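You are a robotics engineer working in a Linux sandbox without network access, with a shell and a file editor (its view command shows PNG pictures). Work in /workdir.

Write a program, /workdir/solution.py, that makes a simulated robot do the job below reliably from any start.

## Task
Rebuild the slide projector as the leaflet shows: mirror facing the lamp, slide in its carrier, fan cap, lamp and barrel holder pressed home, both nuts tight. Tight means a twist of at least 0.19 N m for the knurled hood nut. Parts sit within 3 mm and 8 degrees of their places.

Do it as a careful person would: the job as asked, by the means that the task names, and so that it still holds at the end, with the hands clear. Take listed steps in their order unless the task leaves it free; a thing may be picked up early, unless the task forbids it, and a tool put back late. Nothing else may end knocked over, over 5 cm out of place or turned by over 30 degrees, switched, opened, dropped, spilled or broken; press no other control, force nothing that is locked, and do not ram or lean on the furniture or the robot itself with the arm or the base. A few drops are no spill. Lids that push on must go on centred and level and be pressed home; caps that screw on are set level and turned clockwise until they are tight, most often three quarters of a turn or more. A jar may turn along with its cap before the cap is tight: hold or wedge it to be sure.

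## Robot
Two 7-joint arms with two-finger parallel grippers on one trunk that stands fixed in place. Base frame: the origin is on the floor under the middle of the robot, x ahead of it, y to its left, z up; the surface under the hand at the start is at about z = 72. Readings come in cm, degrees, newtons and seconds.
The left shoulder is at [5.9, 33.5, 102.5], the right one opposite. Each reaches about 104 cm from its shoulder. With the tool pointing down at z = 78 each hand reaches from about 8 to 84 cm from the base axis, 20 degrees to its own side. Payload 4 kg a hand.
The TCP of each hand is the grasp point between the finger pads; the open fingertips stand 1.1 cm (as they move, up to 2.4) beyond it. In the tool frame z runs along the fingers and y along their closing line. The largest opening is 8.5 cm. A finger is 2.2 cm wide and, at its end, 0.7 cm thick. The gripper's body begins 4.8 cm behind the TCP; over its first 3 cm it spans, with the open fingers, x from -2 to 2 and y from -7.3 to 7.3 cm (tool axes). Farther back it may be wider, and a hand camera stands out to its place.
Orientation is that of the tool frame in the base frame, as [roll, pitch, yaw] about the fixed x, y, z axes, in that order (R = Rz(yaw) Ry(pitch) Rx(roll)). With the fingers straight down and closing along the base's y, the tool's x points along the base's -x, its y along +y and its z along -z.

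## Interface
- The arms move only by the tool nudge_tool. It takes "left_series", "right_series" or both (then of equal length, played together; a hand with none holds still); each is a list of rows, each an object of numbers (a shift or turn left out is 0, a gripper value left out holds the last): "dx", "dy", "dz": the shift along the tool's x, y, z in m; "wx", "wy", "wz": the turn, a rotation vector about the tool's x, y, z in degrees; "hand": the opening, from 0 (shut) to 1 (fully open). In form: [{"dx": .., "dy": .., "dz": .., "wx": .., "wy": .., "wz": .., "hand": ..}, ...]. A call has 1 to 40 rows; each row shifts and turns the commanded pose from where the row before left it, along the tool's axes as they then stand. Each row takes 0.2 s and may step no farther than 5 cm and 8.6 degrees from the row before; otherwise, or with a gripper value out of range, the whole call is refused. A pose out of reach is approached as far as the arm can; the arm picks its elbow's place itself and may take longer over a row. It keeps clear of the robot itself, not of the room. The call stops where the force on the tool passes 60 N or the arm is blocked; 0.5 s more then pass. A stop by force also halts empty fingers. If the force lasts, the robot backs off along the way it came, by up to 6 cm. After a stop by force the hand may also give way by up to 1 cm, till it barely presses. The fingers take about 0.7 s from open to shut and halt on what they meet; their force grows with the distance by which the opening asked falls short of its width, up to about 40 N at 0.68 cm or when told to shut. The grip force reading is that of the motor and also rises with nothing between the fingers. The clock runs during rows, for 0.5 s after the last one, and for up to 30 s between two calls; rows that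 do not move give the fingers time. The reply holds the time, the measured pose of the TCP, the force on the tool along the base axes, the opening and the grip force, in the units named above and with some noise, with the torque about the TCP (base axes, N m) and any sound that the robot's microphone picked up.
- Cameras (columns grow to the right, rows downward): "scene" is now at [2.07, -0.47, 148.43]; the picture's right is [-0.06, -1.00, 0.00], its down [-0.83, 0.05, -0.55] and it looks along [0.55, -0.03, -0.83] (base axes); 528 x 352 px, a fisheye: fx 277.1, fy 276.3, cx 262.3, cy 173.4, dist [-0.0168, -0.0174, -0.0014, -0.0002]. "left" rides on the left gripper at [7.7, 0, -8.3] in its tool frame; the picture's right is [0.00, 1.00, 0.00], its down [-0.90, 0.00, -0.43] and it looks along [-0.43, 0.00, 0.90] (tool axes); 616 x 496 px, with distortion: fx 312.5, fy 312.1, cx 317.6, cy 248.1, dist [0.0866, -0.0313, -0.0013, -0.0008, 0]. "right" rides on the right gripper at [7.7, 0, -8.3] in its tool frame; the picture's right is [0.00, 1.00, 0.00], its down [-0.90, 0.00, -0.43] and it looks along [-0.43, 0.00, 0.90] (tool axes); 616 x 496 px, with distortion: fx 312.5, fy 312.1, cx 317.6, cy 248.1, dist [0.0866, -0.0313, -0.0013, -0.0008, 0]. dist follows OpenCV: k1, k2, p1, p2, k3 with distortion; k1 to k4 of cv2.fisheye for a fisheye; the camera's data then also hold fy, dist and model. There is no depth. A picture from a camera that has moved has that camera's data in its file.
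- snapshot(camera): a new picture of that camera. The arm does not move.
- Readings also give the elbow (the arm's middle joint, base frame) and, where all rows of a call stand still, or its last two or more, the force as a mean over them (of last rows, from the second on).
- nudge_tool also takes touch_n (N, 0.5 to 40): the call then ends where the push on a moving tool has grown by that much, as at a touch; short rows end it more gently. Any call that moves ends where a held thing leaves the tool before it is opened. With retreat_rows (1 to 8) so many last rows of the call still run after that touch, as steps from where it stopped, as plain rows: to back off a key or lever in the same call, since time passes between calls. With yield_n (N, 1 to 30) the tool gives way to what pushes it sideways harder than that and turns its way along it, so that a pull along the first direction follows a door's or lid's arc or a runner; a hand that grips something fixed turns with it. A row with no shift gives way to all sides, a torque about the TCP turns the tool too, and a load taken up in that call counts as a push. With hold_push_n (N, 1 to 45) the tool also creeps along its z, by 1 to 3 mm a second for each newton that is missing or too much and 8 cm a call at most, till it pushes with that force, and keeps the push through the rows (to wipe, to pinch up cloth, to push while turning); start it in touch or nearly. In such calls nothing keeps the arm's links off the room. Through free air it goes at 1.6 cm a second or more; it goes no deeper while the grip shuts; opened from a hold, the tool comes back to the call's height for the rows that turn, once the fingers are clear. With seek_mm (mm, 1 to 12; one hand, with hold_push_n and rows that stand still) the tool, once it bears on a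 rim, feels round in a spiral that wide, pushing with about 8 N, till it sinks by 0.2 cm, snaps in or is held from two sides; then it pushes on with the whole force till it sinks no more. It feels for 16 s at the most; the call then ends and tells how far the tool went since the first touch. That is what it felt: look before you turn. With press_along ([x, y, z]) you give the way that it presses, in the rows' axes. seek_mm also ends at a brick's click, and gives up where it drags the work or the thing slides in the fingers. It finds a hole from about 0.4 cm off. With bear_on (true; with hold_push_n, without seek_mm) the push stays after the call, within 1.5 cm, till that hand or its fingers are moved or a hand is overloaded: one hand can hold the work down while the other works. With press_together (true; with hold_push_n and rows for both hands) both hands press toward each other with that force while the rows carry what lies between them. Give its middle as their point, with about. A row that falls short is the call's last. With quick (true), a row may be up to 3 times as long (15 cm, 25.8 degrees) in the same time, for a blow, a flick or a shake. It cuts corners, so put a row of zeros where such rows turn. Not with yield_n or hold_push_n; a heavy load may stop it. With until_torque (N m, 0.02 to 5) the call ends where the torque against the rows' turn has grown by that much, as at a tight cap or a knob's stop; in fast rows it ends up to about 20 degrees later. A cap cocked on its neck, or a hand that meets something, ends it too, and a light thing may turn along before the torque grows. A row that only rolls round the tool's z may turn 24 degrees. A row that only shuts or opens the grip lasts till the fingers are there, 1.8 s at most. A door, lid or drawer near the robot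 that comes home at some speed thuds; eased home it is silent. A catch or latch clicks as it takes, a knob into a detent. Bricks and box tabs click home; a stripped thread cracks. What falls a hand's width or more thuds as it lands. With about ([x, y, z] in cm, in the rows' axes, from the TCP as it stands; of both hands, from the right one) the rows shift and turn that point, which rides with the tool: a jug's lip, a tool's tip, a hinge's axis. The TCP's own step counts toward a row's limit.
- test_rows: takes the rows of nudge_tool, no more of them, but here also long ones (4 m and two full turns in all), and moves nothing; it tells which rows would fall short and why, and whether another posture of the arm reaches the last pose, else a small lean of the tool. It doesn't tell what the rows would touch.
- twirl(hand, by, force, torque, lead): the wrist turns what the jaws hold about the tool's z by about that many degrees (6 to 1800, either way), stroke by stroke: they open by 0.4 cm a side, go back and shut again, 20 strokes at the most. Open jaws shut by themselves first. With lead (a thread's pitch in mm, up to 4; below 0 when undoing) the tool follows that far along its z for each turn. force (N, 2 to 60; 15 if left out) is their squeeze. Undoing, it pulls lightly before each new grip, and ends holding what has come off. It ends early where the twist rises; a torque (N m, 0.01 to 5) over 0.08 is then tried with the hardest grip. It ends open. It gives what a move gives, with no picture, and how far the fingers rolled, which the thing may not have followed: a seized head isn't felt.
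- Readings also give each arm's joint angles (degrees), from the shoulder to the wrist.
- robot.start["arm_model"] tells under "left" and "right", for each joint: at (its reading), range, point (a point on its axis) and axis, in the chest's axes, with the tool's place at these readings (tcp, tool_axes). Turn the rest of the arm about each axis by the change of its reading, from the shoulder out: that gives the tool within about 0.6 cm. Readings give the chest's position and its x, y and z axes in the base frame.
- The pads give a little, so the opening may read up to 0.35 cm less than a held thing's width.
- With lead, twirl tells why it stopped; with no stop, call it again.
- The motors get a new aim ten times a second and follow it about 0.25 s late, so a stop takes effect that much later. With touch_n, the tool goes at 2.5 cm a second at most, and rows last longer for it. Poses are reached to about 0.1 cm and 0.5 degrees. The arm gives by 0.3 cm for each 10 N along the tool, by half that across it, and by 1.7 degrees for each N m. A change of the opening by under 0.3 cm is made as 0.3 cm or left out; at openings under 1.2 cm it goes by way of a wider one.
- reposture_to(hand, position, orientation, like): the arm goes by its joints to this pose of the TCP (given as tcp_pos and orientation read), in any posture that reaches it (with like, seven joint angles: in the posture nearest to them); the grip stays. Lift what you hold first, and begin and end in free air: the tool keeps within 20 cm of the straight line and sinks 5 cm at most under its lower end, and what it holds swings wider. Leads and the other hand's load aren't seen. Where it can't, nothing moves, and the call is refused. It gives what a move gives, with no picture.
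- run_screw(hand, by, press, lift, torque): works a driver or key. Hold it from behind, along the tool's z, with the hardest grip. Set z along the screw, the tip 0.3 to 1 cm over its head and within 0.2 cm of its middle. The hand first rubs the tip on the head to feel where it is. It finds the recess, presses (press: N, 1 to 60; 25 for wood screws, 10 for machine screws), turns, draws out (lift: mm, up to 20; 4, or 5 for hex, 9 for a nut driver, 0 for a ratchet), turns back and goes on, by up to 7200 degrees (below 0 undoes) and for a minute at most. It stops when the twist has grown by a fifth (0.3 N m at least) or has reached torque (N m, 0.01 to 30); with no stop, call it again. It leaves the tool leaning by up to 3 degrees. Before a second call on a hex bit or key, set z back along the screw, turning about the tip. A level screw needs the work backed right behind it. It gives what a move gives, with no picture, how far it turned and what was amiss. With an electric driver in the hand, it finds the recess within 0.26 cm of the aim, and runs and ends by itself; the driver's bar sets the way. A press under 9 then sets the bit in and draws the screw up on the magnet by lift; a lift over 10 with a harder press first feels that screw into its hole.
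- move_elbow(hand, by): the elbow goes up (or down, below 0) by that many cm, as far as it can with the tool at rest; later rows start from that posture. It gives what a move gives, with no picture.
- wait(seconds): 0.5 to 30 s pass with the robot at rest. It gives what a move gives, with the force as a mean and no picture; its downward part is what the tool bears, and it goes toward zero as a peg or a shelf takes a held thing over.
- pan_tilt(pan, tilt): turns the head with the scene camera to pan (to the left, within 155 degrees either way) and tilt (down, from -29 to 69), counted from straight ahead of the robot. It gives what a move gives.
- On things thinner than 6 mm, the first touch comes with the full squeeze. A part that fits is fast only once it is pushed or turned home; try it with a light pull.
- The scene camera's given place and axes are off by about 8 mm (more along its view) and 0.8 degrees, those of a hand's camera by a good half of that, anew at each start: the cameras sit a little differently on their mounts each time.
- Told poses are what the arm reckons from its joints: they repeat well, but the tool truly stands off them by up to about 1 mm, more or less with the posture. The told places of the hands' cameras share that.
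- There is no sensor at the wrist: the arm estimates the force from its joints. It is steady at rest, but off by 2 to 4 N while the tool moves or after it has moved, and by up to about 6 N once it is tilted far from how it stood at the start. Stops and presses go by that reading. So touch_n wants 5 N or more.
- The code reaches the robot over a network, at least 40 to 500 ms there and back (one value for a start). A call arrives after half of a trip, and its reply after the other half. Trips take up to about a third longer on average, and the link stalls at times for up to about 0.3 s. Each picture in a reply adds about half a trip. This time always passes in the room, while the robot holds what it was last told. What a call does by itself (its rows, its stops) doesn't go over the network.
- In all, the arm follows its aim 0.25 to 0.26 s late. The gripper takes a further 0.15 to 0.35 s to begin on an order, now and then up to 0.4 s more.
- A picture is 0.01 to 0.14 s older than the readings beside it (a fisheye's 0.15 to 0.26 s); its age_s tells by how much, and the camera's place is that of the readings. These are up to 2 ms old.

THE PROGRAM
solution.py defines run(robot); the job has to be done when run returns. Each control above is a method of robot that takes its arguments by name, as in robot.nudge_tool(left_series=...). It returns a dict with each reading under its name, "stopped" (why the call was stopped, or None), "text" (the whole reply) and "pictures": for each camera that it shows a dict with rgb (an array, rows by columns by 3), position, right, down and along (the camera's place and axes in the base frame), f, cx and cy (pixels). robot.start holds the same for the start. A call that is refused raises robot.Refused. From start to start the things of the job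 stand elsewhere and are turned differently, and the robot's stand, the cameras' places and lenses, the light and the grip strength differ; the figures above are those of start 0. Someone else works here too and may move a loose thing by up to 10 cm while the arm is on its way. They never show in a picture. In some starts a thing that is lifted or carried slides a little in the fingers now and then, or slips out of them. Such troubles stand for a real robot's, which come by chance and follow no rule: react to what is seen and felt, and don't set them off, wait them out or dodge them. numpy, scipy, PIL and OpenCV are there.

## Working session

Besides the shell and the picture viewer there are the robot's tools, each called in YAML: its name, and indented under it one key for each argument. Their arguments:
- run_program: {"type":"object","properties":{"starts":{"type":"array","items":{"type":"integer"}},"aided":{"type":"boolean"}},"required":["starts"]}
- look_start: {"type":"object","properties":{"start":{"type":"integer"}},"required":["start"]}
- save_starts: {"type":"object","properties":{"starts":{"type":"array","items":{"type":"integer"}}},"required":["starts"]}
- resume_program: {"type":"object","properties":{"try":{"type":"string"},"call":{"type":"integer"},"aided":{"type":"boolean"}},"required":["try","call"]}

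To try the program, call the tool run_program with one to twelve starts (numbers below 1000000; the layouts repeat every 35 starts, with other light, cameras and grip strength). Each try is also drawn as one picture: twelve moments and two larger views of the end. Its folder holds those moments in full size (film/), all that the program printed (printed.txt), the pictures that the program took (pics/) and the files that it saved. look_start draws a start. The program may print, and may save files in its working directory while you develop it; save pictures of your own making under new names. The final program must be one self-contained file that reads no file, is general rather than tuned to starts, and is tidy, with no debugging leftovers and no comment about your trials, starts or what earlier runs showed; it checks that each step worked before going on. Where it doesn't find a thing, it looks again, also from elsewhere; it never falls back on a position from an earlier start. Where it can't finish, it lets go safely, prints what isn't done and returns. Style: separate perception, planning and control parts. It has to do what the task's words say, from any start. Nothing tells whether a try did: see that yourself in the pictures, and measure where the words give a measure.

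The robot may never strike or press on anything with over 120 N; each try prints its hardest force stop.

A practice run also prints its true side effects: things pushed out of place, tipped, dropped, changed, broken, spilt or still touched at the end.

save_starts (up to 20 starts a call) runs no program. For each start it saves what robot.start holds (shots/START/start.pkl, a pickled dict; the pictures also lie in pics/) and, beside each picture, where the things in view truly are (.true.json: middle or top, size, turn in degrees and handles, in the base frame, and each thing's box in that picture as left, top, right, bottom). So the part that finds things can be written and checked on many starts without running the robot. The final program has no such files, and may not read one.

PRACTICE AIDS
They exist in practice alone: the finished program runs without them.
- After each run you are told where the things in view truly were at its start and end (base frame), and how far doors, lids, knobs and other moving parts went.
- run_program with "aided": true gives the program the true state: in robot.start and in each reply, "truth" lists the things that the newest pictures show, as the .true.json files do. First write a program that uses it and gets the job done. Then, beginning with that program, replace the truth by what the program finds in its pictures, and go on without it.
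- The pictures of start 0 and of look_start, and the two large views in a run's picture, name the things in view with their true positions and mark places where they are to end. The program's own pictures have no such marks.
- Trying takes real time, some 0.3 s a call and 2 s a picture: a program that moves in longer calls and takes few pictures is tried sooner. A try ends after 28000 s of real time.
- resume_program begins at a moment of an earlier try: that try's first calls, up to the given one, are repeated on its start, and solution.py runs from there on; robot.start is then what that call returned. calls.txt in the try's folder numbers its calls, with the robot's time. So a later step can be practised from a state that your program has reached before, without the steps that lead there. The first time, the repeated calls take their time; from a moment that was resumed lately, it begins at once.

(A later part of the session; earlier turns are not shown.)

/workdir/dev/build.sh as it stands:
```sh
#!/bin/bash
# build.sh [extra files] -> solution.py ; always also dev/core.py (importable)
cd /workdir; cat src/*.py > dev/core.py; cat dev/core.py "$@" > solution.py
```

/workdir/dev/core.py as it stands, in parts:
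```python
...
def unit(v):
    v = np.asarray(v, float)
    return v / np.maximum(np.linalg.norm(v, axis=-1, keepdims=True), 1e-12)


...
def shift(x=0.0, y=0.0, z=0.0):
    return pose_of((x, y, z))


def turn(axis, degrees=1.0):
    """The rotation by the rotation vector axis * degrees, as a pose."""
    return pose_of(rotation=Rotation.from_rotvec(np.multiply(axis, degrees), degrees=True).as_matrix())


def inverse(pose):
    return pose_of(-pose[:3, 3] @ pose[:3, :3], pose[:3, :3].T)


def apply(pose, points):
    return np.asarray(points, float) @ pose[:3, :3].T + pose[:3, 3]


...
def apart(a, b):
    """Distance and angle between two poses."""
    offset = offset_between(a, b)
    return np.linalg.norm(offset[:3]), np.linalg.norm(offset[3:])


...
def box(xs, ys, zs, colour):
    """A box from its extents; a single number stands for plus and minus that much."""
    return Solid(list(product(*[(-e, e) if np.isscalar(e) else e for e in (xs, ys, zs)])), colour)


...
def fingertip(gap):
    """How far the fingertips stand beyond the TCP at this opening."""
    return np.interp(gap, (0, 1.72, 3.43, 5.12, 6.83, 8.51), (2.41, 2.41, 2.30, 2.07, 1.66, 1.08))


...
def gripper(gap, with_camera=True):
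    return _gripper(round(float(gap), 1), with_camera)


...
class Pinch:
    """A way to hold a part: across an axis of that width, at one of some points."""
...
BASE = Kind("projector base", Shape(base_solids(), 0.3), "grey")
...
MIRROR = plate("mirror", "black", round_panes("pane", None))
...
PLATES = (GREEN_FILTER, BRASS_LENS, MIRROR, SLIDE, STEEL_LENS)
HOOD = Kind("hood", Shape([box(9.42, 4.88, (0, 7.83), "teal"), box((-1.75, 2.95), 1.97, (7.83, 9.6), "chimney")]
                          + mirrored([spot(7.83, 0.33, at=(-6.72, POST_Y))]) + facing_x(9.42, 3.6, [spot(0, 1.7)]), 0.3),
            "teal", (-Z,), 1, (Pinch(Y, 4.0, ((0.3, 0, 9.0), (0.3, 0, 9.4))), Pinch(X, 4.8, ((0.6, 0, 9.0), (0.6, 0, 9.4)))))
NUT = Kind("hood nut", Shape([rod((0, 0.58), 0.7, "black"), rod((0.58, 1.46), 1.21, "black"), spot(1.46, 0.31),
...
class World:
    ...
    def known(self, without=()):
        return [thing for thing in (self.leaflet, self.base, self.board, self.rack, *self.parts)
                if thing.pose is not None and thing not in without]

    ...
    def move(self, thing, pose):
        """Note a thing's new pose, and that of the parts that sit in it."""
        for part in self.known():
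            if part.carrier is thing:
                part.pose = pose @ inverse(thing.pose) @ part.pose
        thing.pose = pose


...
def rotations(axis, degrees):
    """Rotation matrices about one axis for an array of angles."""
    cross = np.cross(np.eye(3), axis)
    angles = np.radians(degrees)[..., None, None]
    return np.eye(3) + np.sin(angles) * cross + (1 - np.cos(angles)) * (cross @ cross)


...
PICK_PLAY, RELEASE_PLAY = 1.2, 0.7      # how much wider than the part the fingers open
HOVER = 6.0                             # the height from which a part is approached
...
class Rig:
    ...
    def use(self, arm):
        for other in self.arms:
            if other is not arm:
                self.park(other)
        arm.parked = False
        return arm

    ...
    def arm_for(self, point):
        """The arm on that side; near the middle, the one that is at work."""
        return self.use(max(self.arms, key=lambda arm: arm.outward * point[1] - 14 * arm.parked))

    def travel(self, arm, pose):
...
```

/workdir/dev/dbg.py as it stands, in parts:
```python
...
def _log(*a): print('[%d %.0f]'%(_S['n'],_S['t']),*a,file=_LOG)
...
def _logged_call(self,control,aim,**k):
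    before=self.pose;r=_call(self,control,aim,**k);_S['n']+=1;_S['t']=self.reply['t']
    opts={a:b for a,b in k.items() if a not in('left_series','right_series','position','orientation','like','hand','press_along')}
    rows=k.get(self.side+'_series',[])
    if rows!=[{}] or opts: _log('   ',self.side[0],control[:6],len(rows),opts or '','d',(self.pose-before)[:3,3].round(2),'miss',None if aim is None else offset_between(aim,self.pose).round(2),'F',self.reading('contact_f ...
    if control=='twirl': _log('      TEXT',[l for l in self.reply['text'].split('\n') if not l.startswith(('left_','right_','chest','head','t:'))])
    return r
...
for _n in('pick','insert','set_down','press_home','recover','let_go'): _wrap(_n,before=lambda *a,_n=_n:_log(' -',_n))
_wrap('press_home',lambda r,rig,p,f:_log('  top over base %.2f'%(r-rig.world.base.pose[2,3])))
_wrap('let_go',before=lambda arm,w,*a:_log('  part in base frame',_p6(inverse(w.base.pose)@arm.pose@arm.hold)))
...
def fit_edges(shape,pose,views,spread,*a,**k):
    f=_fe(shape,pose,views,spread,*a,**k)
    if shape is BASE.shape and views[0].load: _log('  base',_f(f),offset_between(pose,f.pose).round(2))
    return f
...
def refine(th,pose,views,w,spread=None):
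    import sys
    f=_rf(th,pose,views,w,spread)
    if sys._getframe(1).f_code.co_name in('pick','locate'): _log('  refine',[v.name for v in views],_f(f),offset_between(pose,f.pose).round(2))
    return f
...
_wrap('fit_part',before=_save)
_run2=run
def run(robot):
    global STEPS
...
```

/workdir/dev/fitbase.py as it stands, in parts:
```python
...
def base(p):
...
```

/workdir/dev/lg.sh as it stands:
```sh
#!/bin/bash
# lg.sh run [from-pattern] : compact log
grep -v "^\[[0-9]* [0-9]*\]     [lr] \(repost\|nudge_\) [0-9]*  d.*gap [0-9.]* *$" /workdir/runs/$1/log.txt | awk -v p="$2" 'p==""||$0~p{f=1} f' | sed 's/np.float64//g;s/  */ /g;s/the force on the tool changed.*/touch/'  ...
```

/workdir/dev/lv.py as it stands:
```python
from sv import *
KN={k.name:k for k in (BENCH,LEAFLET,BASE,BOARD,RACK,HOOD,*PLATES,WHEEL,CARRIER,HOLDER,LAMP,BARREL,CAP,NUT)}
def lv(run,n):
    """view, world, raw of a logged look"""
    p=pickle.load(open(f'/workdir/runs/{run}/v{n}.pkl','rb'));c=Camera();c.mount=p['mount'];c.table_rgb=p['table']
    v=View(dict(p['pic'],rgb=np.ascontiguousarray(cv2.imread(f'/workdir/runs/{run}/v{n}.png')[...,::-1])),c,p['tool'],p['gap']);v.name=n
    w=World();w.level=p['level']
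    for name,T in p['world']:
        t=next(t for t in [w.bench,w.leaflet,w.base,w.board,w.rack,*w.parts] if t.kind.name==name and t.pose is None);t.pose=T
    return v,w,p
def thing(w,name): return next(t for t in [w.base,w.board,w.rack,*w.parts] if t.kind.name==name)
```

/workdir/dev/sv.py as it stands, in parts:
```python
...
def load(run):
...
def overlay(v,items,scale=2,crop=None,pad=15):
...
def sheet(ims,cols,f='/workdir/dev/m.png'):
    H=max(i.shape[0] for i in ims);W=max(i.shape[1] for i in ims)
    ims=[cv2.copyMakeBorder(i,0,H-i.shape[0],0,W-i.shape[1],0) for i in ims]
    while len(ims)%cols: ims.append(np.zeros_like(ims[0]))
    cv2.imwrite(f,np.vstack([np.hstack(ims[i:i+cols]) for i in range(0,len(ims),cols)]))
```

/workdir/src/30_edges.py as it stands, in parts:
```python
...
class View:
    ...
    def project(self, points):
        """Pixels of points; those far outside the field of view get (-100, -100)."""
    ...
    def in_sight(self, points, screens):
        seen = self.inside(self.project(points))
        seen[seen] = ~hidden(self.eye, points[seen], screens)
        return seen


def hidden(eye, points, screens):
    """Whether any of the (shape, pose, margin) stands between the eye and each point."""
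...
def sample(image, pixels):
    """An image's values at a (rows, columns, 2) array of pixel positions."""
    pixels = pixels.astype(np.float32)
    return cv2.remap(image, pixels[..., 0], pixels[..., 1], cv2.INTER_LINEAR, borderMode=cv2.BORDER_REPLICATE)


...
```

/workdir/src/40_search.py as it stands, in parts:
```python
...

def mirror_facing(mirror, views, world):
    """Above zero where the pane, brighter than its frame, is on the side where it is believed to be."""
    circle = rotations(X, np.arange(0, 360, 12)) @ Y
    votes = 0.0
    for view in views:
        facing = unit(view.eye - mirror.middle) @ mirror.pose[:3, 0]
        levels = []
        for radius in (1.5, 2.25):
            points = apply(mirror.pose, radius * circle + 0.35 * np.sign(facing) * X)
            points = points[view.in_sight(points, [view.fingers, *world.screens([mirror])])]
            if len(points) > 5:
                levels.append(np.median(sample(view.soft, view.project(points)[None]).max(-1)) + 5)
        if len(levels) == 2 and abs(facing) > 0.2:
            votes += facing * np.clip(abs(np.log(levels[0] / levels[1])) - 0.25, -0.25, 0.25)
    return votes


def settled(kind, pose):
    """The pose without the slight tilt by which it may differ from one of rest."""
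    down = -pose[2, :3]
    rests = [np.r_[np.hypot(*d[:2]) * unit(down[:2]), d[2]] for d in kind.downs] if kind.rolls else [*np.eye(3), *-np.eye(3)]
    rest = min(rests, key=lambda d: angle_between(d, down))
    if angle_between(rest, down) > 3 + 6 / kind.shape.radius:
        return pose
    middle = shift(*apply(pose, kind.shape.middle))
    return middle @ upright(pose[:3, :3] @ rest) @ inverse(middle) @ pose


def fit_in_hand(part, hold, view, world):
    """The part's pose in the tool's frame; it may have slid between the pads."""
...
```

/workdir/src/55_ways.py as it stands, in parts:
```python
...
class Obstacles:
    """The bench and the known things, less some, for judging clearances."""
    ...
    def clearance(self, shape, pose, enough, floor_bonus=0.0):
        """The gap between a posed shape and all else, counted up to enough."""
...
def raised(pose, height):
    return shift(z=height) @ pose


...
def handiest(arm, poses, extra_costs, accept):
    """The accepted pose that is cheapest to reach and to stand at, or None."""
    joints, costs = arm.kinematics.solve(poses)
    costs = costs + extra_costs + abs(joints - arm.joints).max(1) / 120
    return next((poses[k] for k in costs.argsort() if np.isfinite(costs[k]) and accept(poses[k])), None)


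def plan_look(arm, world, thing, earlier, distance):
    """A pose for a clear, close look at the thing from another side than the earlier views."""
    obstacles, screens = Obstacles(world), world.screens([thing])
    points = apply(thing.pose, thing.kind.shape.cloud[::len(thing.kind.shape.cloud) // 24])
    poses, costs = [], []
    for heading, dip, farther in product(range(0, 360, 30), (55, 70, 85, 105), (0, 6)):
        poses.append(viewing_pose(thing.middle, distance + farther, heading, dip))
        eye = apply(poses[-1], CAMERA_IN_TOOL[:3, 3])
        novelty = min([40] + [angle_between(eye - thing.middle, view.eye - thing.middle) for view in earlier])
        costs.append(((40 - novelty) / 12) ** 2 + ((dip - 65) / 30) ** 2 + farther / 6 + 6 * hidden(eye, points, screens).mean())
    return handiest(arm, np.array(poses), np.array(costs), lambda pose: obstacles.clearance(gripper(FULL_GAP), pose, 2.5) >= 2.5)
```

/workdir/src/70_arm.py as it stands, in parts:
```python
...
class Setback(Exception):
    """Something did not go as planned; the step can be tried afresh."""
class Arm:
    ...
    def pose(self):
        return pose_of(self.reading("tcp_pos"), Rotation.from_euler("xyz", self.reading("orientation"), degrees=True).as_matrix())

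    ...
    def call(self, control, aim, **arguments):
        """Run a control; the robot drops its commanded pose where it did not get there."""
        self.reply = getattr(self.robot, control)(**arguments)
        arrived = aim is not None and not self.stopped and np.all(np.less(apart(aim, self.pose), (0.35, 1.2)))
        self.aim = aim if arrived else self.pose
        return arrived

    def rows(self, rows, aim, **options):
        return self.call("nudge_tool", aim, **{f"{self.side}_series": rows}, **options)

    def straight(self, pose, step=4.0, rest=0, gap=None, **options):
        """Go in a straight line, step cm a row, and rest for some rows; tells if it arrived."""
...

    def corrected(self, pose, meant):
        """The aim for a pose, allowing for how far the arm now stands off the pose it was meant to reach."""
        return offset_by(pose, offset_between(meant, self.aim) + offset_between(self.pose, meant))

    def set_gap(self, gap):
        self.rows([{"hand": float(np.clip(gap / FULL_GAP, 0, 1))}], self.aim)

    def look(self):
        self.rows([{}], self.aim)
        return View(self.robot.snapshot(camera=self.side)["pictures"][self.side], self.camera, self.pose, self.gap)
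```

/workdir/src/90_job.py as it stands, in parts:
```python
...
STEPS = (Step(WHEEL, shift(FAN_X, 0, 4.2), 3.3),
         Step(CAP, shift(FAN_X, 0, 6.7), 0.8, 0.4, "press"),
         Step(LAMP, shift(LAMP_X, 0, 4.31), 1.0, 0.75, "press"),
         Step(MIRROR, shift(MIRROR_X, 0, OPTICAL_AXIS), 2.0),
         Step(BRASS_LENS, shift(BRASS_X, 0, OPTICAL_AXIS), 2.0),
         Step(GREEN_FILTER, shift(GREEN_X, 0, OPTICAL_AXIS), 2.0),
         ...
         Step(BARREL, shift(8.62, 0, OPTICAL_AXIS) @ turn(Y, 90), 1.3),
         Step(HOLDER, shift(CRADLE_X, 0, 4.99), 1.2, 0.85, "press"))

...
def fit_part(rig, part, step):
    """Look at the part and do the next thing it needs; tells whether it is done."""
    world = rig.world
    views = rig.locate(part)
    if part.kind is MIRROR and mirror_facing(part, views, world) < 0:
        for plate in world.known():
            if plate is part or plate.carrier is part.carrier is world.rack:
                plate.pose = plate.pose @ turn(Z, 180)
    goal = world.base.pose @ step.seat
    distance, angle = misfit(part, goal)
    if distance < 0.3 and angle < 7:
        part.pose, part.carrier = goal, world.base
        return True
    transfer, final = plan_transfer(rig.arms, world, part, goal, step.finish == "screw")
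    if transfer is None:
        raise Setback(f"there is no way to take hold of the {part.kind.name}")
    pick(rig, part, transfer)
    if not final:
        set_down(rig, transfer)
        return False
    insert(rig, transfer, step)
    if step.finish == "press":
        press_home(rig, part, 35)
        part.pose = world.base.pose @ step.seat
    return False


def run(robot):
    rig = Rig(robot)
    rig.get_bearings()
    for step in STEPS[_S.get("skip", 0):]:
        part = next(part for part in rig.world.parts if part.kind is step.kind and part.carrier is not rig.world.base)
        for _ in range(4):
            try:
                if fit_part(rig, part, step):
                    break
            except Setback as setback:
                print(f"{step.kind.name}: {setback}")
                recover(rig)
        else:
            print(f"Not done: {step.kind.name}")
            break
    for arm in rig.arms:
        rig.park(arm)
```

```bash
cd /workdir; cat > src/80_hands.py <<'E'


# ======================================================================================
# Control: picking, seating, pressing and screwing
# ======================================================================================

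TOUCH = 7                               # the force at which a descent ends
EASE_FORCE, PRESS_FORCE = 14, 33        # the pushes that ease a part in and press it home


def come_down(arm, pose, gently):
    """Sink to a pose, slowly for the last cm that are given; tells if nothing was in the way."""
    if arm.pose[2, 3] > pose[2, 3] + gently + 0.3:
        arm.straight(raised(pose, gently), step=1.5, touch_n=12)
        if arm.stopped:
            return False
    arm.straight(pose, step=0.25, touch_n=TOUCH)
    return not arm.stopped


def rise(arm, height):
    arm.straight(raised(arm.aim, height), step=1.5)


def push_down(arm, force, **options):
    arm.rows([{}] * 12, None, hold_push_n=force, press_along=(-arm.pose[2, :3]).tolist(), **options)


def check_grip(arm, width):
    if abs(arm.gap - width + 0.1) > 0.5:
        raise Setback(f"the {arm.load.kind.name} is not in the fingers")


def pick(rig, part, transfer):
    arm, world, grasp = rig.use(transfer.arm), rig.world, inverse(transfer.hold)
    rig.travel(arm, raised(transfer.start @ grasp, HOVER))
    fit = refine(part, transfer.start, [arm.look()], world, (0.3, 0.3, 0.08, 1, 1, 3))
    if fit.support < 0.4 or apart(fit.pose, transfer.start)[0] > 0.6:
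        raise Setback(f"the {part.kind.name} is no longer where it was")
    tool = settled(part.kind, fit.pose) @ grasp
    arm.set_gap(transfer.width + PICK_PLAY)
    if not come_down(arm, tool, 1.2) and arm.pose[2, 3] > tool[2, 3] + 0.25:
        raise Setback(f"the fingers met something above the {part.kind.name}")
    arm.set_gap(0)
    arm.load, arm.hold = part, transfer.hold
    check_grip(arm, transfer.width)
    part.pose = part.carrier = None
    rise(arm, headroom(arm, world, arm.aim))
    watch_load(arm, world, transfer.width)


def headroom(arm, world, tool):
    """How far above this pose the hand and its load are well clear of everything."""
    obstacles, body = Obstacles(world), arm.body
    return next((h for h in np.arange(4, 14, 0.5) if obstacles.clearance(body, raised(tool, h), 2.5) >= 2.5), 14)


def watch_load(arm, world, width):
    """Look at the held part and note how it sits in the fingers now."""
    view = arm.look()
    check_grip(arm, width)
    fit = fit_in_hand(arm.load, arm.hold, view, world)
    if fit.support > 0.35:
        arm.hold = fit.pose
    return view


def sight_base(arm, world, views):
    """Fit the base in the views of the very arm that is about to work on it."""
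    screens = world.screens([world.base])
    for view in views:
        view.load = [(arm.load.kind.shape, view.tool @ arm.hold, 0.05)]
    fit = fit_edges(BASE.shape, world.base.pose, views, (0.3, 0.3, 0.1, 0.05, 0.05, 0.5), (6, 4, 3, 2, 2), screens)
    if fit.support < 0.35:
        raise Setback("the base is no longer where it was")
    world.move(world.base, fit.pose)


def let_go(arm, world, width):
    part, arm.load = arm.load, None
    part.pose = arm.pose @ arm.hold
    arm.set_gap(width + RELEASE_PLAY)
    rise(arm, HOVER)


def set_down(rig, transfer):
    """Put the held part on the table."""
    arm, world = transfer.arm, rig.world
    rig.travel(arm, raised(transfer.goal @ inverse(arm.hold), 4))
    watch_load(arm, world, transfer.width)
    come_down(arm, raised(transfer.goal @ inverse(arm.hold), -0.3), 1.1)
    let_go(arm, world, transfer.width)


def insert(rig, transfer, step):
    """Lower the held part into its seat and let go of it there."""
    arm, world, part = transfer.arm, rig.world, transfer.arm.load
    seat = inverse(world.base.pose) @ transfer.goal

    def seated_tool():
        return world.base.pose @ seat @ inverse(arm.hold)

    def is_in():
        return arm.pose[2, 3] - seated_tool()[2, 3] < step.slack

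    rig.travel(arm, raised(seated_tool(), max(headroom(arm, world, seated_tool()), step.depth + 4)))
    views = [watch_load(arm, world, transfer.width)]
    sight_base(arm, world, views)
    for _ in range(3):
        if not arm.straight(raised(seated_tool(), step.depth + 1.2), step=1.5, touch_n=12) and arm.stopped:
            raise Setback(f"the {part.kind.name} met something above its seat")
        views.append(watch_load(arm, world, transfer.width))
        sight_base(arm, world, views[-2:])
        arm.straight(raised(seated_tool(), step.depth + 0.6))
        come_down(arm, raised(seated_tool(), -0.3), step.depth + 1)
        if not is_in():
            push_down(arm, EASE_FORCE)
        if not is_in():
            push_down(arm, EASE_FORCE, seek_mm=3)
            watch_load(arm, world, transfer.width)
        if is_in():
            break
        rise(arm, seated_tool()[2, 3] + step.depth + 1.2 - arm.aim[2, 3])
    else:
        raise Setback(f"the {part.kind.name} does not go in")
    if step.finish == "press":
        push_down(arm, 25)
        arm.straight(arm.pose)
    elif step.finish == "screw":
        tighten(arm)
    let_go(arm, world, transfer.width)
    part.carrier = world.base


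def tighten(arm):
    for _ in range(3):
        arm.call("twirl", None, hand=arm.side, by=1080, force=15, torque=0.28, lead=1.0)
        if arm.stopped:
            break


def press_home(rig, part):
    """Press on the part's top with the shut fingertips; tells how high that top then stands."""
    arm, world = rig.arm_for(part.middle), rig.world
    top = apply(part.pose, (0, 0, part.kind.shape.corners[:, 2].max()))
    obstacles = Obstacles(world, [part])
    poses = np.array([shift(*top) @ turn(Z, yaw) @ turn(X, 180) @ shift(z=-fingertip(0)) for yaw in range(0, 360, 15)])
    tool = handiest(arm, poses, 0, lambda pose: obstacles.clearance(gripper(0), pose, 0.2) >= 0.2)
    if tool is None:
        raise Setback(f"there is no room to press on the {part.kind.name}")
    arm.set_gap(0)
    rig.travel(arm, raised(tool, 4))
    come_down(arm, raised(tool, -0.3), 1.5)
    push_down(arm, PRESS_FORCE)
    height = arm.pose[2, 3] - fingertip(0)
    rise(arm, HOVER + 2)
    return height
E
python3 - <<'E'
def sub(f,a,b,n=1):
    s=open(f).read(); assert a in s,(f,a); open(f,'w').write(s.replace(a,b,n))
s=open('src/70_arm.py').read();i=s.index('    def corrected');j=s.index('    def set_gap');open('src/70_arm.py','w').write(s[:i]+s[j:])
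s=open('src/40_search.py').read();i=s.index('def mirror_facing');j=s.index('def settled')
open('src/40_search.py','w').write(s[:i]+'''def mirror_facing(mirror, views, world):
    """Above zero where the pane, which stands out from its frame, is on the side where it is believed to be."""
    circle = rotations(X, np.arange(0, 360, 10)) @ Y
    votes = 0.0
    for view in views:
        facing = unit(view.eye - mirror.middle) @ mirror.pose[:3, 0]
        rings = apply(mirror.pose, np.array([1.6 * circle, 2.2 * circle]) + 0.32 * np.sign(facing) * X)
        seen = np.all([view.in_sight(ring, [view.fingers, *world.screens([mirror])]) for ring in rings], 0)
        if seen.sum() > 5 and abs(facing) > 0.25:
            pane, frame = np.log(sample(view.soft, view.project(rings[:, seen])) + 8)
            votes += np.sign(facing) * (np.median(abs(pane - frame).max(-1)) - 0.2)
    return votes


'''+s[j:])
sub('src/55_ways.py','''        costs.append(((40 - novelty) / 12) ** 2 + ((dip - 65) / 30) ** 2 + farther / 6 + 6 * hidden(eye, points, screens).mean())
''','''        costs.append(((40 - novelty) / 12) ** 2 + ((dip - 65) / 30) ** 2 + farther / 6 + 6 * hidden(eye, points, screens).mean())
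        if thing.kind in PLATES:
            facings = [unit(point - thing.middle) @ thing.pose[:3, 0] for point in (eye, *[view.eye for view in earlier])]
            costs[-1] += 15 * max(0.45 - (-np.sign(facings[-1]) * facings[0] if earlier else abs(facings[0])), 0)
''')
sub('src/90_job.py','''    if part.kind is MIRROR and mirror_facing(part, views, world) < 0:
        for plate in world.known():
            if plate is part or plate.carrier is part.carrier is world.rack:
                plate.pose = plate.pose @ turn(Z, 180)
''','''    if part.kind is MIRROR and part.carrier is not world.base and mirror_facing(part, views, world) < 0:
        for plate in world.known():
            if plate is part or plate.carrier is part.carrier is world.rack:
                plate.pose = plate.pose @ turn(Z, 180)
''')
sub('src/90_job.py','''        press_home(rig, part, 35)
        part.pose = world.base.pose @ step.seat
''','''        part.pose = world.base.pose @ step.seat
        press_home(rig, part)
''')
sub('src/90_job.py','1.0, 0.75, "press"','1.0, 0.6, "press"')
sub('src/90_job.py','1.2, 0.85, "press"','1.2, 0.7, "press"')
sub('dev/dbg.py',"lambda r,rig,p,f:_log('  top","lambda r,rig,p:_log('  top")
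sub('dev/dbg.py',"and 'allow' not in a and","and 'allow' not in a and 'stopped' not in a and ('mean' not in a or 'hold_push_n' in k) and")
sub('dev/dbg.py',"(self.stopped or '')[:75]","(self.stopped or '').split(': ')[-1][:60]")
E
dev/build.sh dev/dbg.py; ls runs/013_start0/state*
```

```text
runs/013_start0/state117.pkl
runs/013_start0/state124.pkl
runs/013_start0/state173.pkl
runs/013_start0/state180.pkl
runs/013_start0/state214.pkl
runs/013_start0/state225.pkl
runs/013_start0/state258.pkl
runs/013_start0/state45.pkl
runs/013_start0/state77.pkl
runs/013_start0/state84.pkl
```

```bash
cd /workdir; echo "013_start0 214" > dev/resume.txt
```

```text
(no output)
```

resume_program:
  try: "013_start0"
  call: 214
  aided: true

```text
start 0: the program ran to its end; ended at 399 s after 0 calls; force stops 0; side effects: none; picture: runs/014_start0/film.png
truly, at the start (base frame, cm): lamp mirror middle [43.8, 28.8, 75.7], turned -107.0 degrees; brass-framed lens middle [41.1, 19.9, 75.7], turned -107.0 degrees; green heat filter middle [44.7, 31.7, 75.7], turned -107.0 degrees; steel-framed lens middle [42.0, 22.8, 75.7], turned -107.0 degrees; fan wheel middle [36.1, -10.6, 73.2], turned -65.0 degrees; slide carrier middle [68.8, -4.4, 74.3], turned -172.0 degrees; colour slide middle [42.9, 25.8, 75.7], turned -107.0 degrees; lens barrel middle [67.8, -11.8, 74.2], turned -144.0 degrees; lamp hood middle [75.1, 28.9, 76.9], turned 149.0 degrees; fan cap middle [45.2, -20.4, 72.6], turned -110.0 degrees; projector lamp middle [43.0, -25.0, 73.2], turned 151.0 degrees; barrel holder middle [56.6, -40.2, 73.3], turned -90.0 degrees; knurled hood nut middle [65.5, -30.9, 73.7], turned 98.0 degrees; knurled hood nut middle [59.4, -25.4, 73.7], turned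 -86.0 degrees; projector base middle [54.3, -3.3, 77.9], turned -90.0 degrees; lens rack middle [42.9, 25.8, 73.3], turned -107.0 degrees
truly, at the end (base frame, cm): lamp mirror middle [54.5, 3.0, 78.5], turned -90.0 degrees; brass-framed lens middle [41.1, 19.9, 75.7], turned -107.0 degrees; green heat filter middle [44.7, 31.7, 75.7], turned -107.0 degrees; steel-framed lens middle [42.0, 22.8, 75.7], turned -107.0 degrees; fan wheel middle [54.5, 6.8, 77.4], turned -135.0 degrees; slide carrier middle [68.8, -4.4, 74.3], turned -172.0 degrees; colour slide middle [42.9, 25.8, 75.7], turned -107.0 degrees; lens barrel middle [67.8, -11.8, 74.2], turned -144.0 degrees; lamp hood middle [75.1, 28.9, 76.9], turned 149.0 degrees; projector lamp middle [54.6, 0.2, 78.6], turned 90.0 degrees; barrel holder middle [56.6, -40.2, 73.3], turned -90.0 degrees; projector base middle [54.3, -3.2, 77.9], turned -90.0 degrees; lens rack middle [42.9, 25.8, 73.3], turned -107.0 degrees; glass globe middle [51.2, -61.0, 78.8], turned -90.0 degrees; globe gasket middle [51.2, -51.2, 74.2], turned -90.0 degrees; projector leaflet middle [88.4, -6.0, 85.3], turned -90.0 degrees
Traceback (most recent call last):
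  File "solution.py", line 1923, in run
    try: _run(robot)
         ~~~~^^^^^^^
  File "solution.py", line 1843, in run
    part = next(part for part in rig.world.parts if part.kind is step.kind and part.carrier is not rig.world.base)
StopIteration
```

```bash
cd /workdir; python3 - <<'E'
def sub(f,a,b,n=1):
    s=open(f).read(); assert a in s,(f,a); open(f,'w').write(s.replace(a,b,n))
sub('src/90_job.py','''    for step in STEPS[_S.get("skip", 0):]:
        part = next(part for part in rig.world.parts if part.kind is step.kind and part.carrier is not rig.world.base)
''','''    waiting = list(rig.world.parts)
    for step in STEPS:
        part = next(part for part in waiting if part.kind is step.kind)
        waiting.remove(part)
''')
sub('dev/dbg.py',"_run2=run\n","_fp=fit_part\ndef fit_part(rig,p,s): return True if STEPS.index(s)<_S.get('skip',0) else _fp(rig,p,s)\n_run2=run\n")
E
dev/build.sh dev/dbg.py
```

```text
(no output)
```

resume_program:
  try: "013_start0"
  call: 214
  aided: true

```text
start 0: the program ran to its end; ended at 728 s after 184 calls; force stops 0; side effects: none; picture: runs/015_start0/film.png
truly, at the start (base frame, cm): lamp mirror middle [43.8, 28.8, 75.7], turned -107.0 degrees; brass-framed lens middle [41.1, 19.9, 75.7], turned -107.0 degrees; green heat filter middle [44.7, 31.7, 75.7], turned -107.0 degrees; steel-framed lens middle [42.0, 22.8, 75.7], turned -107.0 degrees; fan wheel middle [36.1, -10.6, 73.2], turned -65.0 degrees; slide carrier middle [68.8, -4.4, 74.3], turned -172.0 degrees; colour slide middle [42.9, 25.8, 75.7], turned -107.0 degrees; lens barrel middle [67.8, -11.8, 74.2], turned -144.0 degrees; lamp hood middle [75.1, 28.9, 76.9], turned 149.0 degrees; fan cap middle [45.2, -20.4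, 72.6], turned -110.0 degrees; projector lamp middle [43.0, -25.0, 73.2], turned 151.0 degrees; barrel holder middle [56.6, -40.2, 73.3], turned -90.0 degrees; knurled hood nut middle [65.5, -30.9, 73.7], turned 98.0 degrees; knurled hood nut middle [59.4, -25.4, 73.7], turned -86.0 degrees; projector base middle [54.3, -3.3, 77.9], turned -90.0 degrees; lens rack middle [42.9, 25.8, 73.3], turned -107.0 degrees
truly, at the end (base frame, cm): fan wheel middle [54.5, 6.8, 77.4], turned -135.0 degrees; slide carrier middle [68.8, -4.4, 74.3], turned -172.0 degrees; colour slide middle [42.9, 25.8, 75.7], turned -107.0 degrees; lens barrel middle [67.8, -11.8, 74.2], turned -144.0 degrees; lamp hood middle [75.6, 28.6, 76.9], turned 149.0 degrees; projector lamp middle [54.6, 0.2, 78.6], turned 90.0 degrees; barrel holder middle [56.6, -40.2, 73.3], turned -90.0 degrees; glass globe middle [51.2, -61.0, 78.8], turned -90.0 degrees; lock bolt middle [49.0, 52.4, 74.8], turned -90.0 degrees; globe gasket middle [51.2, -51.2, 74.2], turned -90.0 degrees; lock lever middle [49.0, 42.3, 74.1], turned -90.0 degrees; lever cap middle [54.5, 47.0, 73.6], turned -90.0 degrees; post cap middle [54.5, 41.5, 73.6], turned -90.0 degrees; lock parts board middle [54.5, 47.5, 72.9], turned -90.0 degrees; wire guard middle [61.0, -56.0, 79.7], turned -90.0 degrees; lock cover screw middle [60.2, 46.0, 73.8], turned -90.0 degrees
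hood: the hood is not in the fingers
hood: the hood is not in the fingers
hood: the hood is not in the fingers
hood: the hood is not in the fingers
Not done: hood
```

```bash
cd /workdir; dev/lg.sh 015_start0 | grep -v "nudge_.*touch_n.*gap [0-9.]* *$" | head -90
```

```text
[214 0] == mirror real 0
[223 418] refine [218, 223] sup 0.73 seen 790 col -0.20 m 0.20 [ 0.02 0.07 0.11 5.16 -0.24 -0.05]
[223 418] located mirror [ 54.55 3.24 78.47 0. 0. -89.38] off goal 0.22 0.6 [ 0.03 0.22 -0.03] true-fit [-0.05 -0.24 0.03]
[223 418] == brass-framed lens real 8
[230 430] refine [227, 230] sup 0.82 seen 1028 col 0.27 m 0.59 [ 0. -0.05 -0. -0.26 -0.25 0.17]
[230 430] located brass-framed lens [ 41.09 19.84 75.71 -0. -0. -106.6 ] off goal 26.37 16.6 true-fit [ 0.01 0.06 -0.01]
[230 430] plan True ('left', (0.2), (5.0), 'lean 0 cam +0.0 hd -107', 'lean 0 cam +0.0 hd -90')
[230 430] - pick
[233 432] refine [233] sup 0.75 seen 544 col 0.34 m 0.57 [ 0. 0.04 0.01 -0.33 -0.03 0.47]
[240 442] hand v240 sup 0.77 seen 728 col 0.46 m 0.68 [-0.02 0. 0.03 0.21 0.86 0.32] true-fit [-0.02 -0.03 0.08]
[240 442] - insert
[245 448] hand v245 sup 0.80 seen 737 col 0.61 m 0.82 [-0.05 0. 0.07 -0.1 0.51 0.09] true-fit [-0.01 -0.06 0.08]
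[245 448] base sup 0.62 seen 3633 col 0.00 m 0.30 [-0.01 -0. -0.02 0.01 -0. -0.01]
[248 452] hand v248 sup 0.84 seen 734 col 0.63 m 0.85 [-0.04 0. 0.05 -0.23 0.16 0. ] true-fit [ 0. -0.18 0.13]
[248 452] base sup 0.63 seen 7756 col 0.00 m 0.31 [-0.01 0. 0.02 0.01 -0. 0.03]
[250 455] l nudge_ 12 {'touch_n': 7} d [-0.01 0.07 -1.03] miss [-0. 0.04 1.85 -0.09 -0.36 -0.04] F [-1.7 2.5 -0.1] gap 5.02 touch
[250 455] part in base frame [-0.53 0.01 8.07 0.36 -0.09 -0.04]
[251 458] l nudge_ 12 {'hold_push_n': 14} d [ 0.06 0.02 -1.7 ] miss None F [-4.9 8. 13.6] gap 5.02 left_mean force=[-4.04, 7.01, 9.67]
[251 458] part in base frame [-0.56 0.05 6.37 -0.04 0. 0.17]
[251 458] - let_go
[253 461] == brass-framed lens real 30
[260 474] refine [257, 260] sup 0.79 seen 918 col 0.29 m 0.59 [ 0. -0.1 0.14 -0.98 -0.28 -0.23]
[260 474] located brass-framed lens [ 54.56 -2.73 78.49 -0. -0. -90.03] off goal 0.07 0.1 [ 0.05 -0.05 -0.01] true-fit [-0.06 0.03 0.01]
[260 474] == green heat filter real 35
[267 486] refine [264, 267] sup 0.77 seen 1127 col 0.42 m 0.67 [-0.03 0.01 0.02 -0.05 -0.02 -0.14]
[267 486] located green heat filter [ 44.66 31.72 75.73 -0. 0. -106.65] off goal 38.01 16.7 true-fit [ 0.04 -0.02 -0.03]
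[267 486] plan True ('left', (0.3), (5.0), 'lean 0 cam -0.0 hd -107', 'lean 0 cam +0.0 hd -90')
[267 486] - pick
[270 489] refine [270] sup 0.82 seen 543 col 0.38 m 0.64 [ 0.02 -0.01 -0.01 -0.02 0.09 0.15]
[277 499] hand v277 sup 0.65 seen 728 col 0.45 m 0.57 [-0.18 0.02 0.17 -0.12 1.2 -0.06] true-fit [ 0.01 -0.19 0.13]
[277 499] - insert
[282 506] hand v282 sup 0.75 seen 723 col 0.47 m 0.68 [-0.04 -0.01 0.04 -0.1 0.03 -0.15] true-fit [-0.01 -0.2 0.24]
[282 506] base sup 0.60 seen 3798 col 0.00 m 0.30 [ 0.01 -0.02 -0.01 -0. -0.01 -0.09]
[285 509] hand v285 sup 0.72 seen 723 col 0.47 m 0.64 [ 0.09 -0. -0.11 0.06 -0.2 -0.03] true-fit [ 0. -0.13 0.09]
[285 509] base sup 0.61 seen 7722 col 0.00 m 0.31 [ 0. 0.01 -0. -0.01 -0.01 0.01]
[287 513] part in base frame [ 1.64 0.03 6.43 -0.09 0.13 0.29]
[287 513] - let_go
[289 516] == green heat filter real 55
[296 528] refine [293, 296] sup 0.81 seen 965 col 0.23 m 0.56 [ 0.02 -0.07 0.12 -0.55 -0.28 -0.59]
[296 528] located green heat filter [ 54.56 -4.9 78.52 -0. -0. -90.36] off goal 0.06 0.3 [ 0.05 -0.01 0.02] true-fit [ 0.04 0. -0.02]
[296 528] == steel-framed lens real 61
[303 540] refine [300, 303] sup 0.71 seen 1125 col 0.26 m 0.51 [-0.01 -0.03 -0.01 0.1 -0.2 0.18]
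[303 540] located steel-framed lens [ 42.01 22.82 75.72 0. 0. -106.67] off goal 32.54 16.6 true-fit [-0.01 -0.02 -0.02]
[303 540] plan True ('left', (0.4), (5.0), 'lean 0 cam -0.0 hd -107', 'lean 0 cam +0.0 hd -90')
[303 540] - pick
[306 542] refine [306] sup 0.65 seen 541 col 0.21 m 0.42 [-0.01 -0. 0. 0.25 -0.17 -0.11]
[313 552] hand v313 sup 0.74 seen 728 col 0.22 m 0.49 [0.03 0. 0.02 0.06 0.04 0.04] true-fit [-0.02 0. 0.03]
[313 552] - insert
[318 558] hand v318 sup 0.75 seen 727 col 0.37 m 0.61 [-0.03 -0.01 0.03 -0.02 0.66 -0.07] true-fit [0.03 0.01 0.04]
[318 558] base sup 0.61 seen 3278 col 0.00 m 0.30 [-0. -0.01 -0.01 0. 0. 0.03]
[321 562] hand v321 sup 0.72 seen 729 col 0.21 m 0.47 [ 0.01 0. -0. 0.16 0.26 0.12] true-fit [ 0.01 -0.07 0.02]
[321 562] base sup 0.61 seen 6786 col 0.00 m 0.30 [ 0.01 0.02 0.03 -0.02 0. -0.01]
[323 566] l nudge_ 12 {'touch_n': 7} d [ 0.03 0.02 -2.6 ] miss [ 0.03 -0. 0.29 0.01 -0.17 -0.16] F [-3.7 2.3 2.1] gap 5.02 touch
[323 566] part in base frame [ 3.9 0.04 6.51 0.17 0.01 -0.16]
[323 566] - let_go
[325 569] == steel-framed lens real 81
[332 588] refine [329, 332] sup 0.78 seen 998 col 0.05 m 0.40 [-0. -0.03 0.02 -0.01 0.11 -0.02]
[332 588] located steel-framed lens [ 54.55 -7.12 78.52 0. -0. -90.21] off goal 0.05 0.2 [ 0.04 -0.03 0. ] true-fit [-0.05 0.02 -0.02]
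[332 588] == hood real 89
[340 604] refine [337, 340] sup 0.71 seen 2706 col 0.78 m 0.77 [ 0.06 0.06 -0.07 0.36 0.11 0. ]
[340 604] near sup 0.71 seen 2689 col 0.78 m 0.77 [ 75.08 28.91 72.09 0.37 -0.13 148.88]
[340 604] located hood [ 75.1 28.89 72.09 0. -0. 148.88] off goal 34.72 121.1 true-fit [0. 0. 0.01]
[340 604] plan True ('left', (0.9), (4.8), 'lean 0 cam -0.0 hd -121', 'lean 0 cam +0.0 hd -0')
[340 604] - pick
[343 617] refine [343] sup 0.82 seen 1574 col 0.78 m 0.86 [-0.04 -0.02 -0.01 -0.54 -0.3 -0.1 ]
[347 624] !! SETBACK the hood is not in the fingers
[347 624] - recover
[347 624] part in base frame [ -32.18 20.49 0.14 -0.21 0.22 -121.26]
[347 624] - let_go
[349 627] == hood real 103
[356 638] refine [353, 356] sup 0.74 seen 2764 col 0.83 m 0.79 [ 0.13 -0.15 -0.01 -0.18 0.35 0.11]
[356 638] near sup 0.73 seen 2786 col 0.82 m 0.79 [ 75.14 28.83 72.08 0.78 -0.12 148.8 ]
[356 638] located hood [ 75.18 28.81 72.1 0. 0. 148.81] off goal 34.71 121.2 true-fit [ 0.02 -0.02 -0. ]
[356 638] plan True ('left', (0.9), (4.8), 'lean 0 cam +0.0 hd -121', 'lean 0 cam +0.0 hd -0')
[356 638] - pick
[359 649] refine [359] sup 0.81 seen 1572 col 0.78 m 0.86 [-0.03 -0.01 -0. -0.44 -0.14 -0.07]
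[363 656] !! SETBACK the hood is not in the fingers
[363 656] - recover
[363 656] part in base frame [ -32.09 20.57 0.18 -0.4 -0.17 -121.46]
[363 656] - let_go
[365 659] == hood real 116
[372 670] refine [369, 372] sup 0.75 seen 2780 col 0.80 m 0.81 [ 0.2 -0.12 -0.04 -0.21 -0.06 0.53]
[372 670] near sup 0.75 seen 2793 col 0.79 m 0.81 [ 75.3 28.77 72.09 0.4 0.05 149.03]
[372 670] located hood [ 75.32 28.76 72.1 0. 0. 149.03] off goal 34.75 120.9 true-fit [-0.02 0.03 -0. ]
[372 670] plan True ('left', (0.9), (4.8), 'lean 0 cam +0.0 hd -121', 'lean 0 cam +0.0 hd -0')
[372 670] - pick
[375 680] refine [375] sup 0.80 seen 1571 col 0.79 m 0.85 [-0.02 -0.02 -0. -0.63 -0.23 -0.06]
[379 688] !! SETBACK the hood is not in the fingers
[379 688] - recover
[379 688] part in base frame [ -32.02 20.77 0.16 -0.16 0.39 -120.86]
```

```bash
cd /workdir; grep -A5 "^\[343 " runs/015_start0/log.txt | cut -c1-250 | tail -6; cd dev; cat > t.py <<'E'
from lv import *
ims=[]
for n in (337,340,343):
    v,w,p=lv('015_start0',n);h=thing(w,'hood');f=refine(h,h.pose,[v],w)
    ims.append(overlay(v,[(HOOD.shape,f.pose)],crop=600))
sheet(ims,3)
E
python3 t.py
```

```text
[343 617]   refine [343] sup 0.82 seen 1574 col 0.78 m 0.86 [-0.04 -0.02 -0.01 -0.54 -0.3  -0.1 ]
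[344 618]     l nudge_ 1  d [0. 0. 0.] miss [ 0.02  0.05 -0.01  0.12 -0.19  0.22] F [-2.2  0.3 -0.8] gap 6.04 
[345 621]     l nudge_ 4 {'touch_n': 12} d [-0.11  0.   -4.86] miss [-0.03  0.02 -0.06  0.09 -0.05 -0.09] F [-2.5  0.9  0.3] gap 6.04 
[346 622]     l nudge_ 5 {'touch_n': 7} d [ 0.02  0.   -1.14] miss [-0.01  0.02 -0.    0.17 -0.1  -0.09] F [-3.3  0.8  1.1] gap 6.04 
[347 624]     l nudge_ 1  d [-0.02  0.    0.03] miss [-0.03  0.02  0.03  0.17 -0.1  -0.09] F [-3.3  2.2  4.4] gap 5.61 
[347 624] !! SETBACK the hood is not in the fingers
```

View /workdir/dev/m.png

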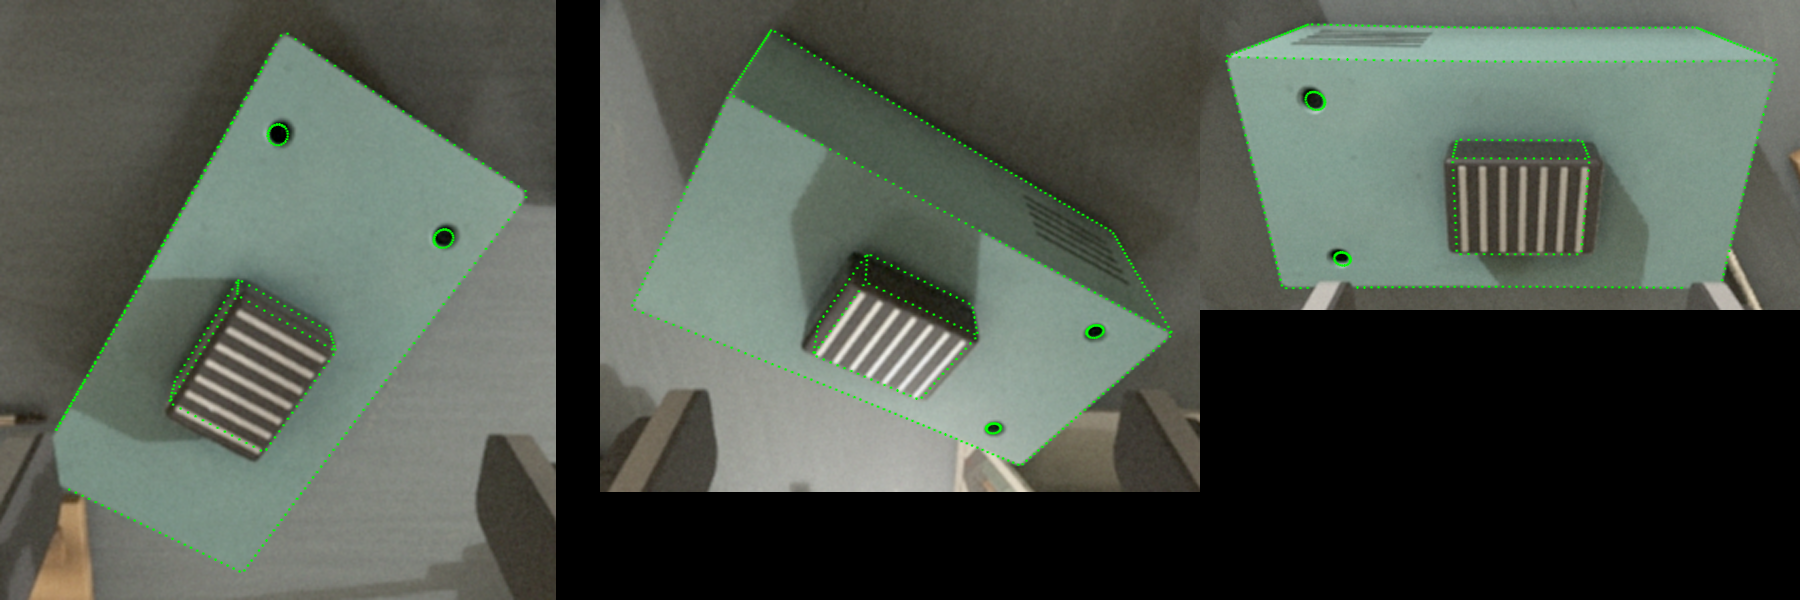

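```bash
cd /workdir/dev; cat > t.py <<'E'
from lv import *
from scipy.optimize import minimize
D=[]
for n in (337,340,343,353,356,369):
    v,w,p=lv('015_start0',n);h=thing(w,'hood');f=refine(h,h.pose,[v],w);D.append((v,f.pose))
# rectified images at several heights
ims=[]
for z in (7.83,9.9):
  for v,T in D[:3]:
    xs,ys=np.meshgrid(np.arange(-4,5,.02),np.arange(-4,4,.02))
    im=sample(np.float32(v.rgb),v.project(apply(T,np.dstack([xs,ys,xs*0+z]))))
    im=(255*(im[...,::-1]/255)**.6).astype(np.uint8).copy()
    for x in range(-4,5): cv2.line(im,(int((x+4)*50),0),(int((x+4)*50),400),(0,255,0) if x else (0,0,255),1)
    for y in range(-4,4): cv2.line(im,(0,int((y+4)*50)),(450,int((y+4)*50)),(0,255,0) if y else (0,0,255),1)
    ims.append(im)
sheet(ims,3)
E
python3 t.py
```

```text
(no output)
```

View /workdir/dev/m.png

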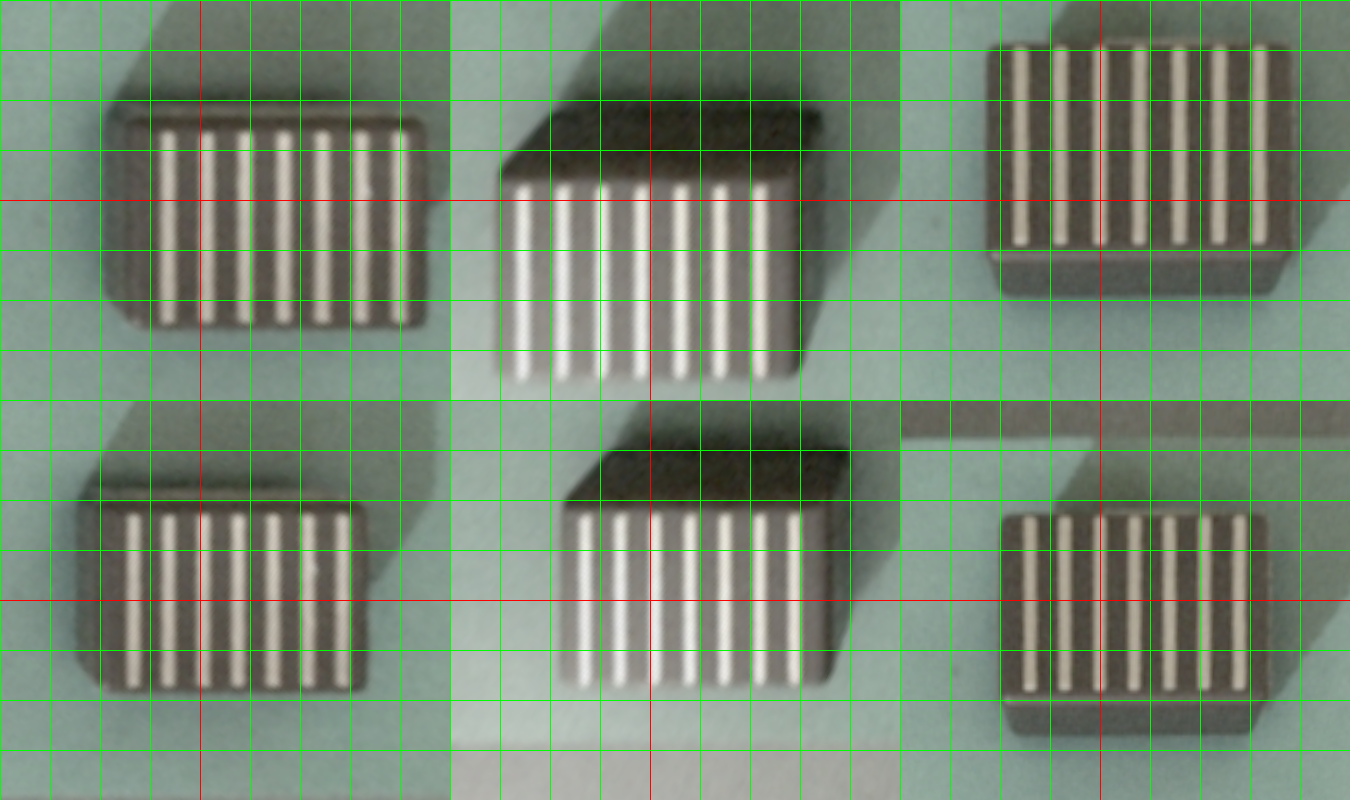

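```bash
cd /workdir; cat > dev/ed.py <<'E'
def sub(f,a,b,n=1):
    f=f if '/' in f else __import__('glob').glob('/workdir/src/'+f+'*')[0]
    s=open(f).read(); assert a in s,(f,a); open(f,'w').write(s.replace(a,b,n))
def between(f,a,b,new):
    f=f if '/' in f else __import__('glob').glob('/workdir/src/'+f+'*')[0]
    s=open(f).read();i=s.index(a);j=s.index(b,i) if b else len(s);open(f,'w').write(s[:i]+new+s[j:])
E
PYTHONPATH=dev python3 - <<'E'
from ed import *
sub('20','box((-1.75, 2.95), 1.97, (7.83, 9.6), "chimney")','box((-2.03, 3.55), 1.97, (7.83, 9.8), "chimney")')
sub('20','(Pinch(Y, 4.0, ((0.3, 0, 9.0), (0.3, 0, 9.4))), Pinch(X, 4.8, ((0.6, 0, 9.0), (0.6, 0, 9.4))))','(Pinch(X, 5.6, ((0.76, 0, 9.2),)), Pinch(Y, 3.95, ((0.3, 0, 9.2),), cost=2))')
E
dev/build.sh dev/dbg.py; echo "015_start0 332" > dev/resume.txt; ls runs/015_start0/state*; tail -n 2 runs/015_start0/calls.txt
```

```text
runs/015_start0/state214.pkl
runs/015_start0/state223.pkl
runs/015_start0/state253.pkl
runs/015_start0/state260.pkl
runs/015_start0/state289.pkl
runs/015_start0/state296.pkl
runs/015_start0/state325.pkl
runs/015_start0/state332.pkl
runs/015_start0/state349.pkl
runs/015_start0/state365.pkl
runs/015_start0/state381.pkl
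397 722.6 s nudge_tool
398 727.8 s reposture_to
```

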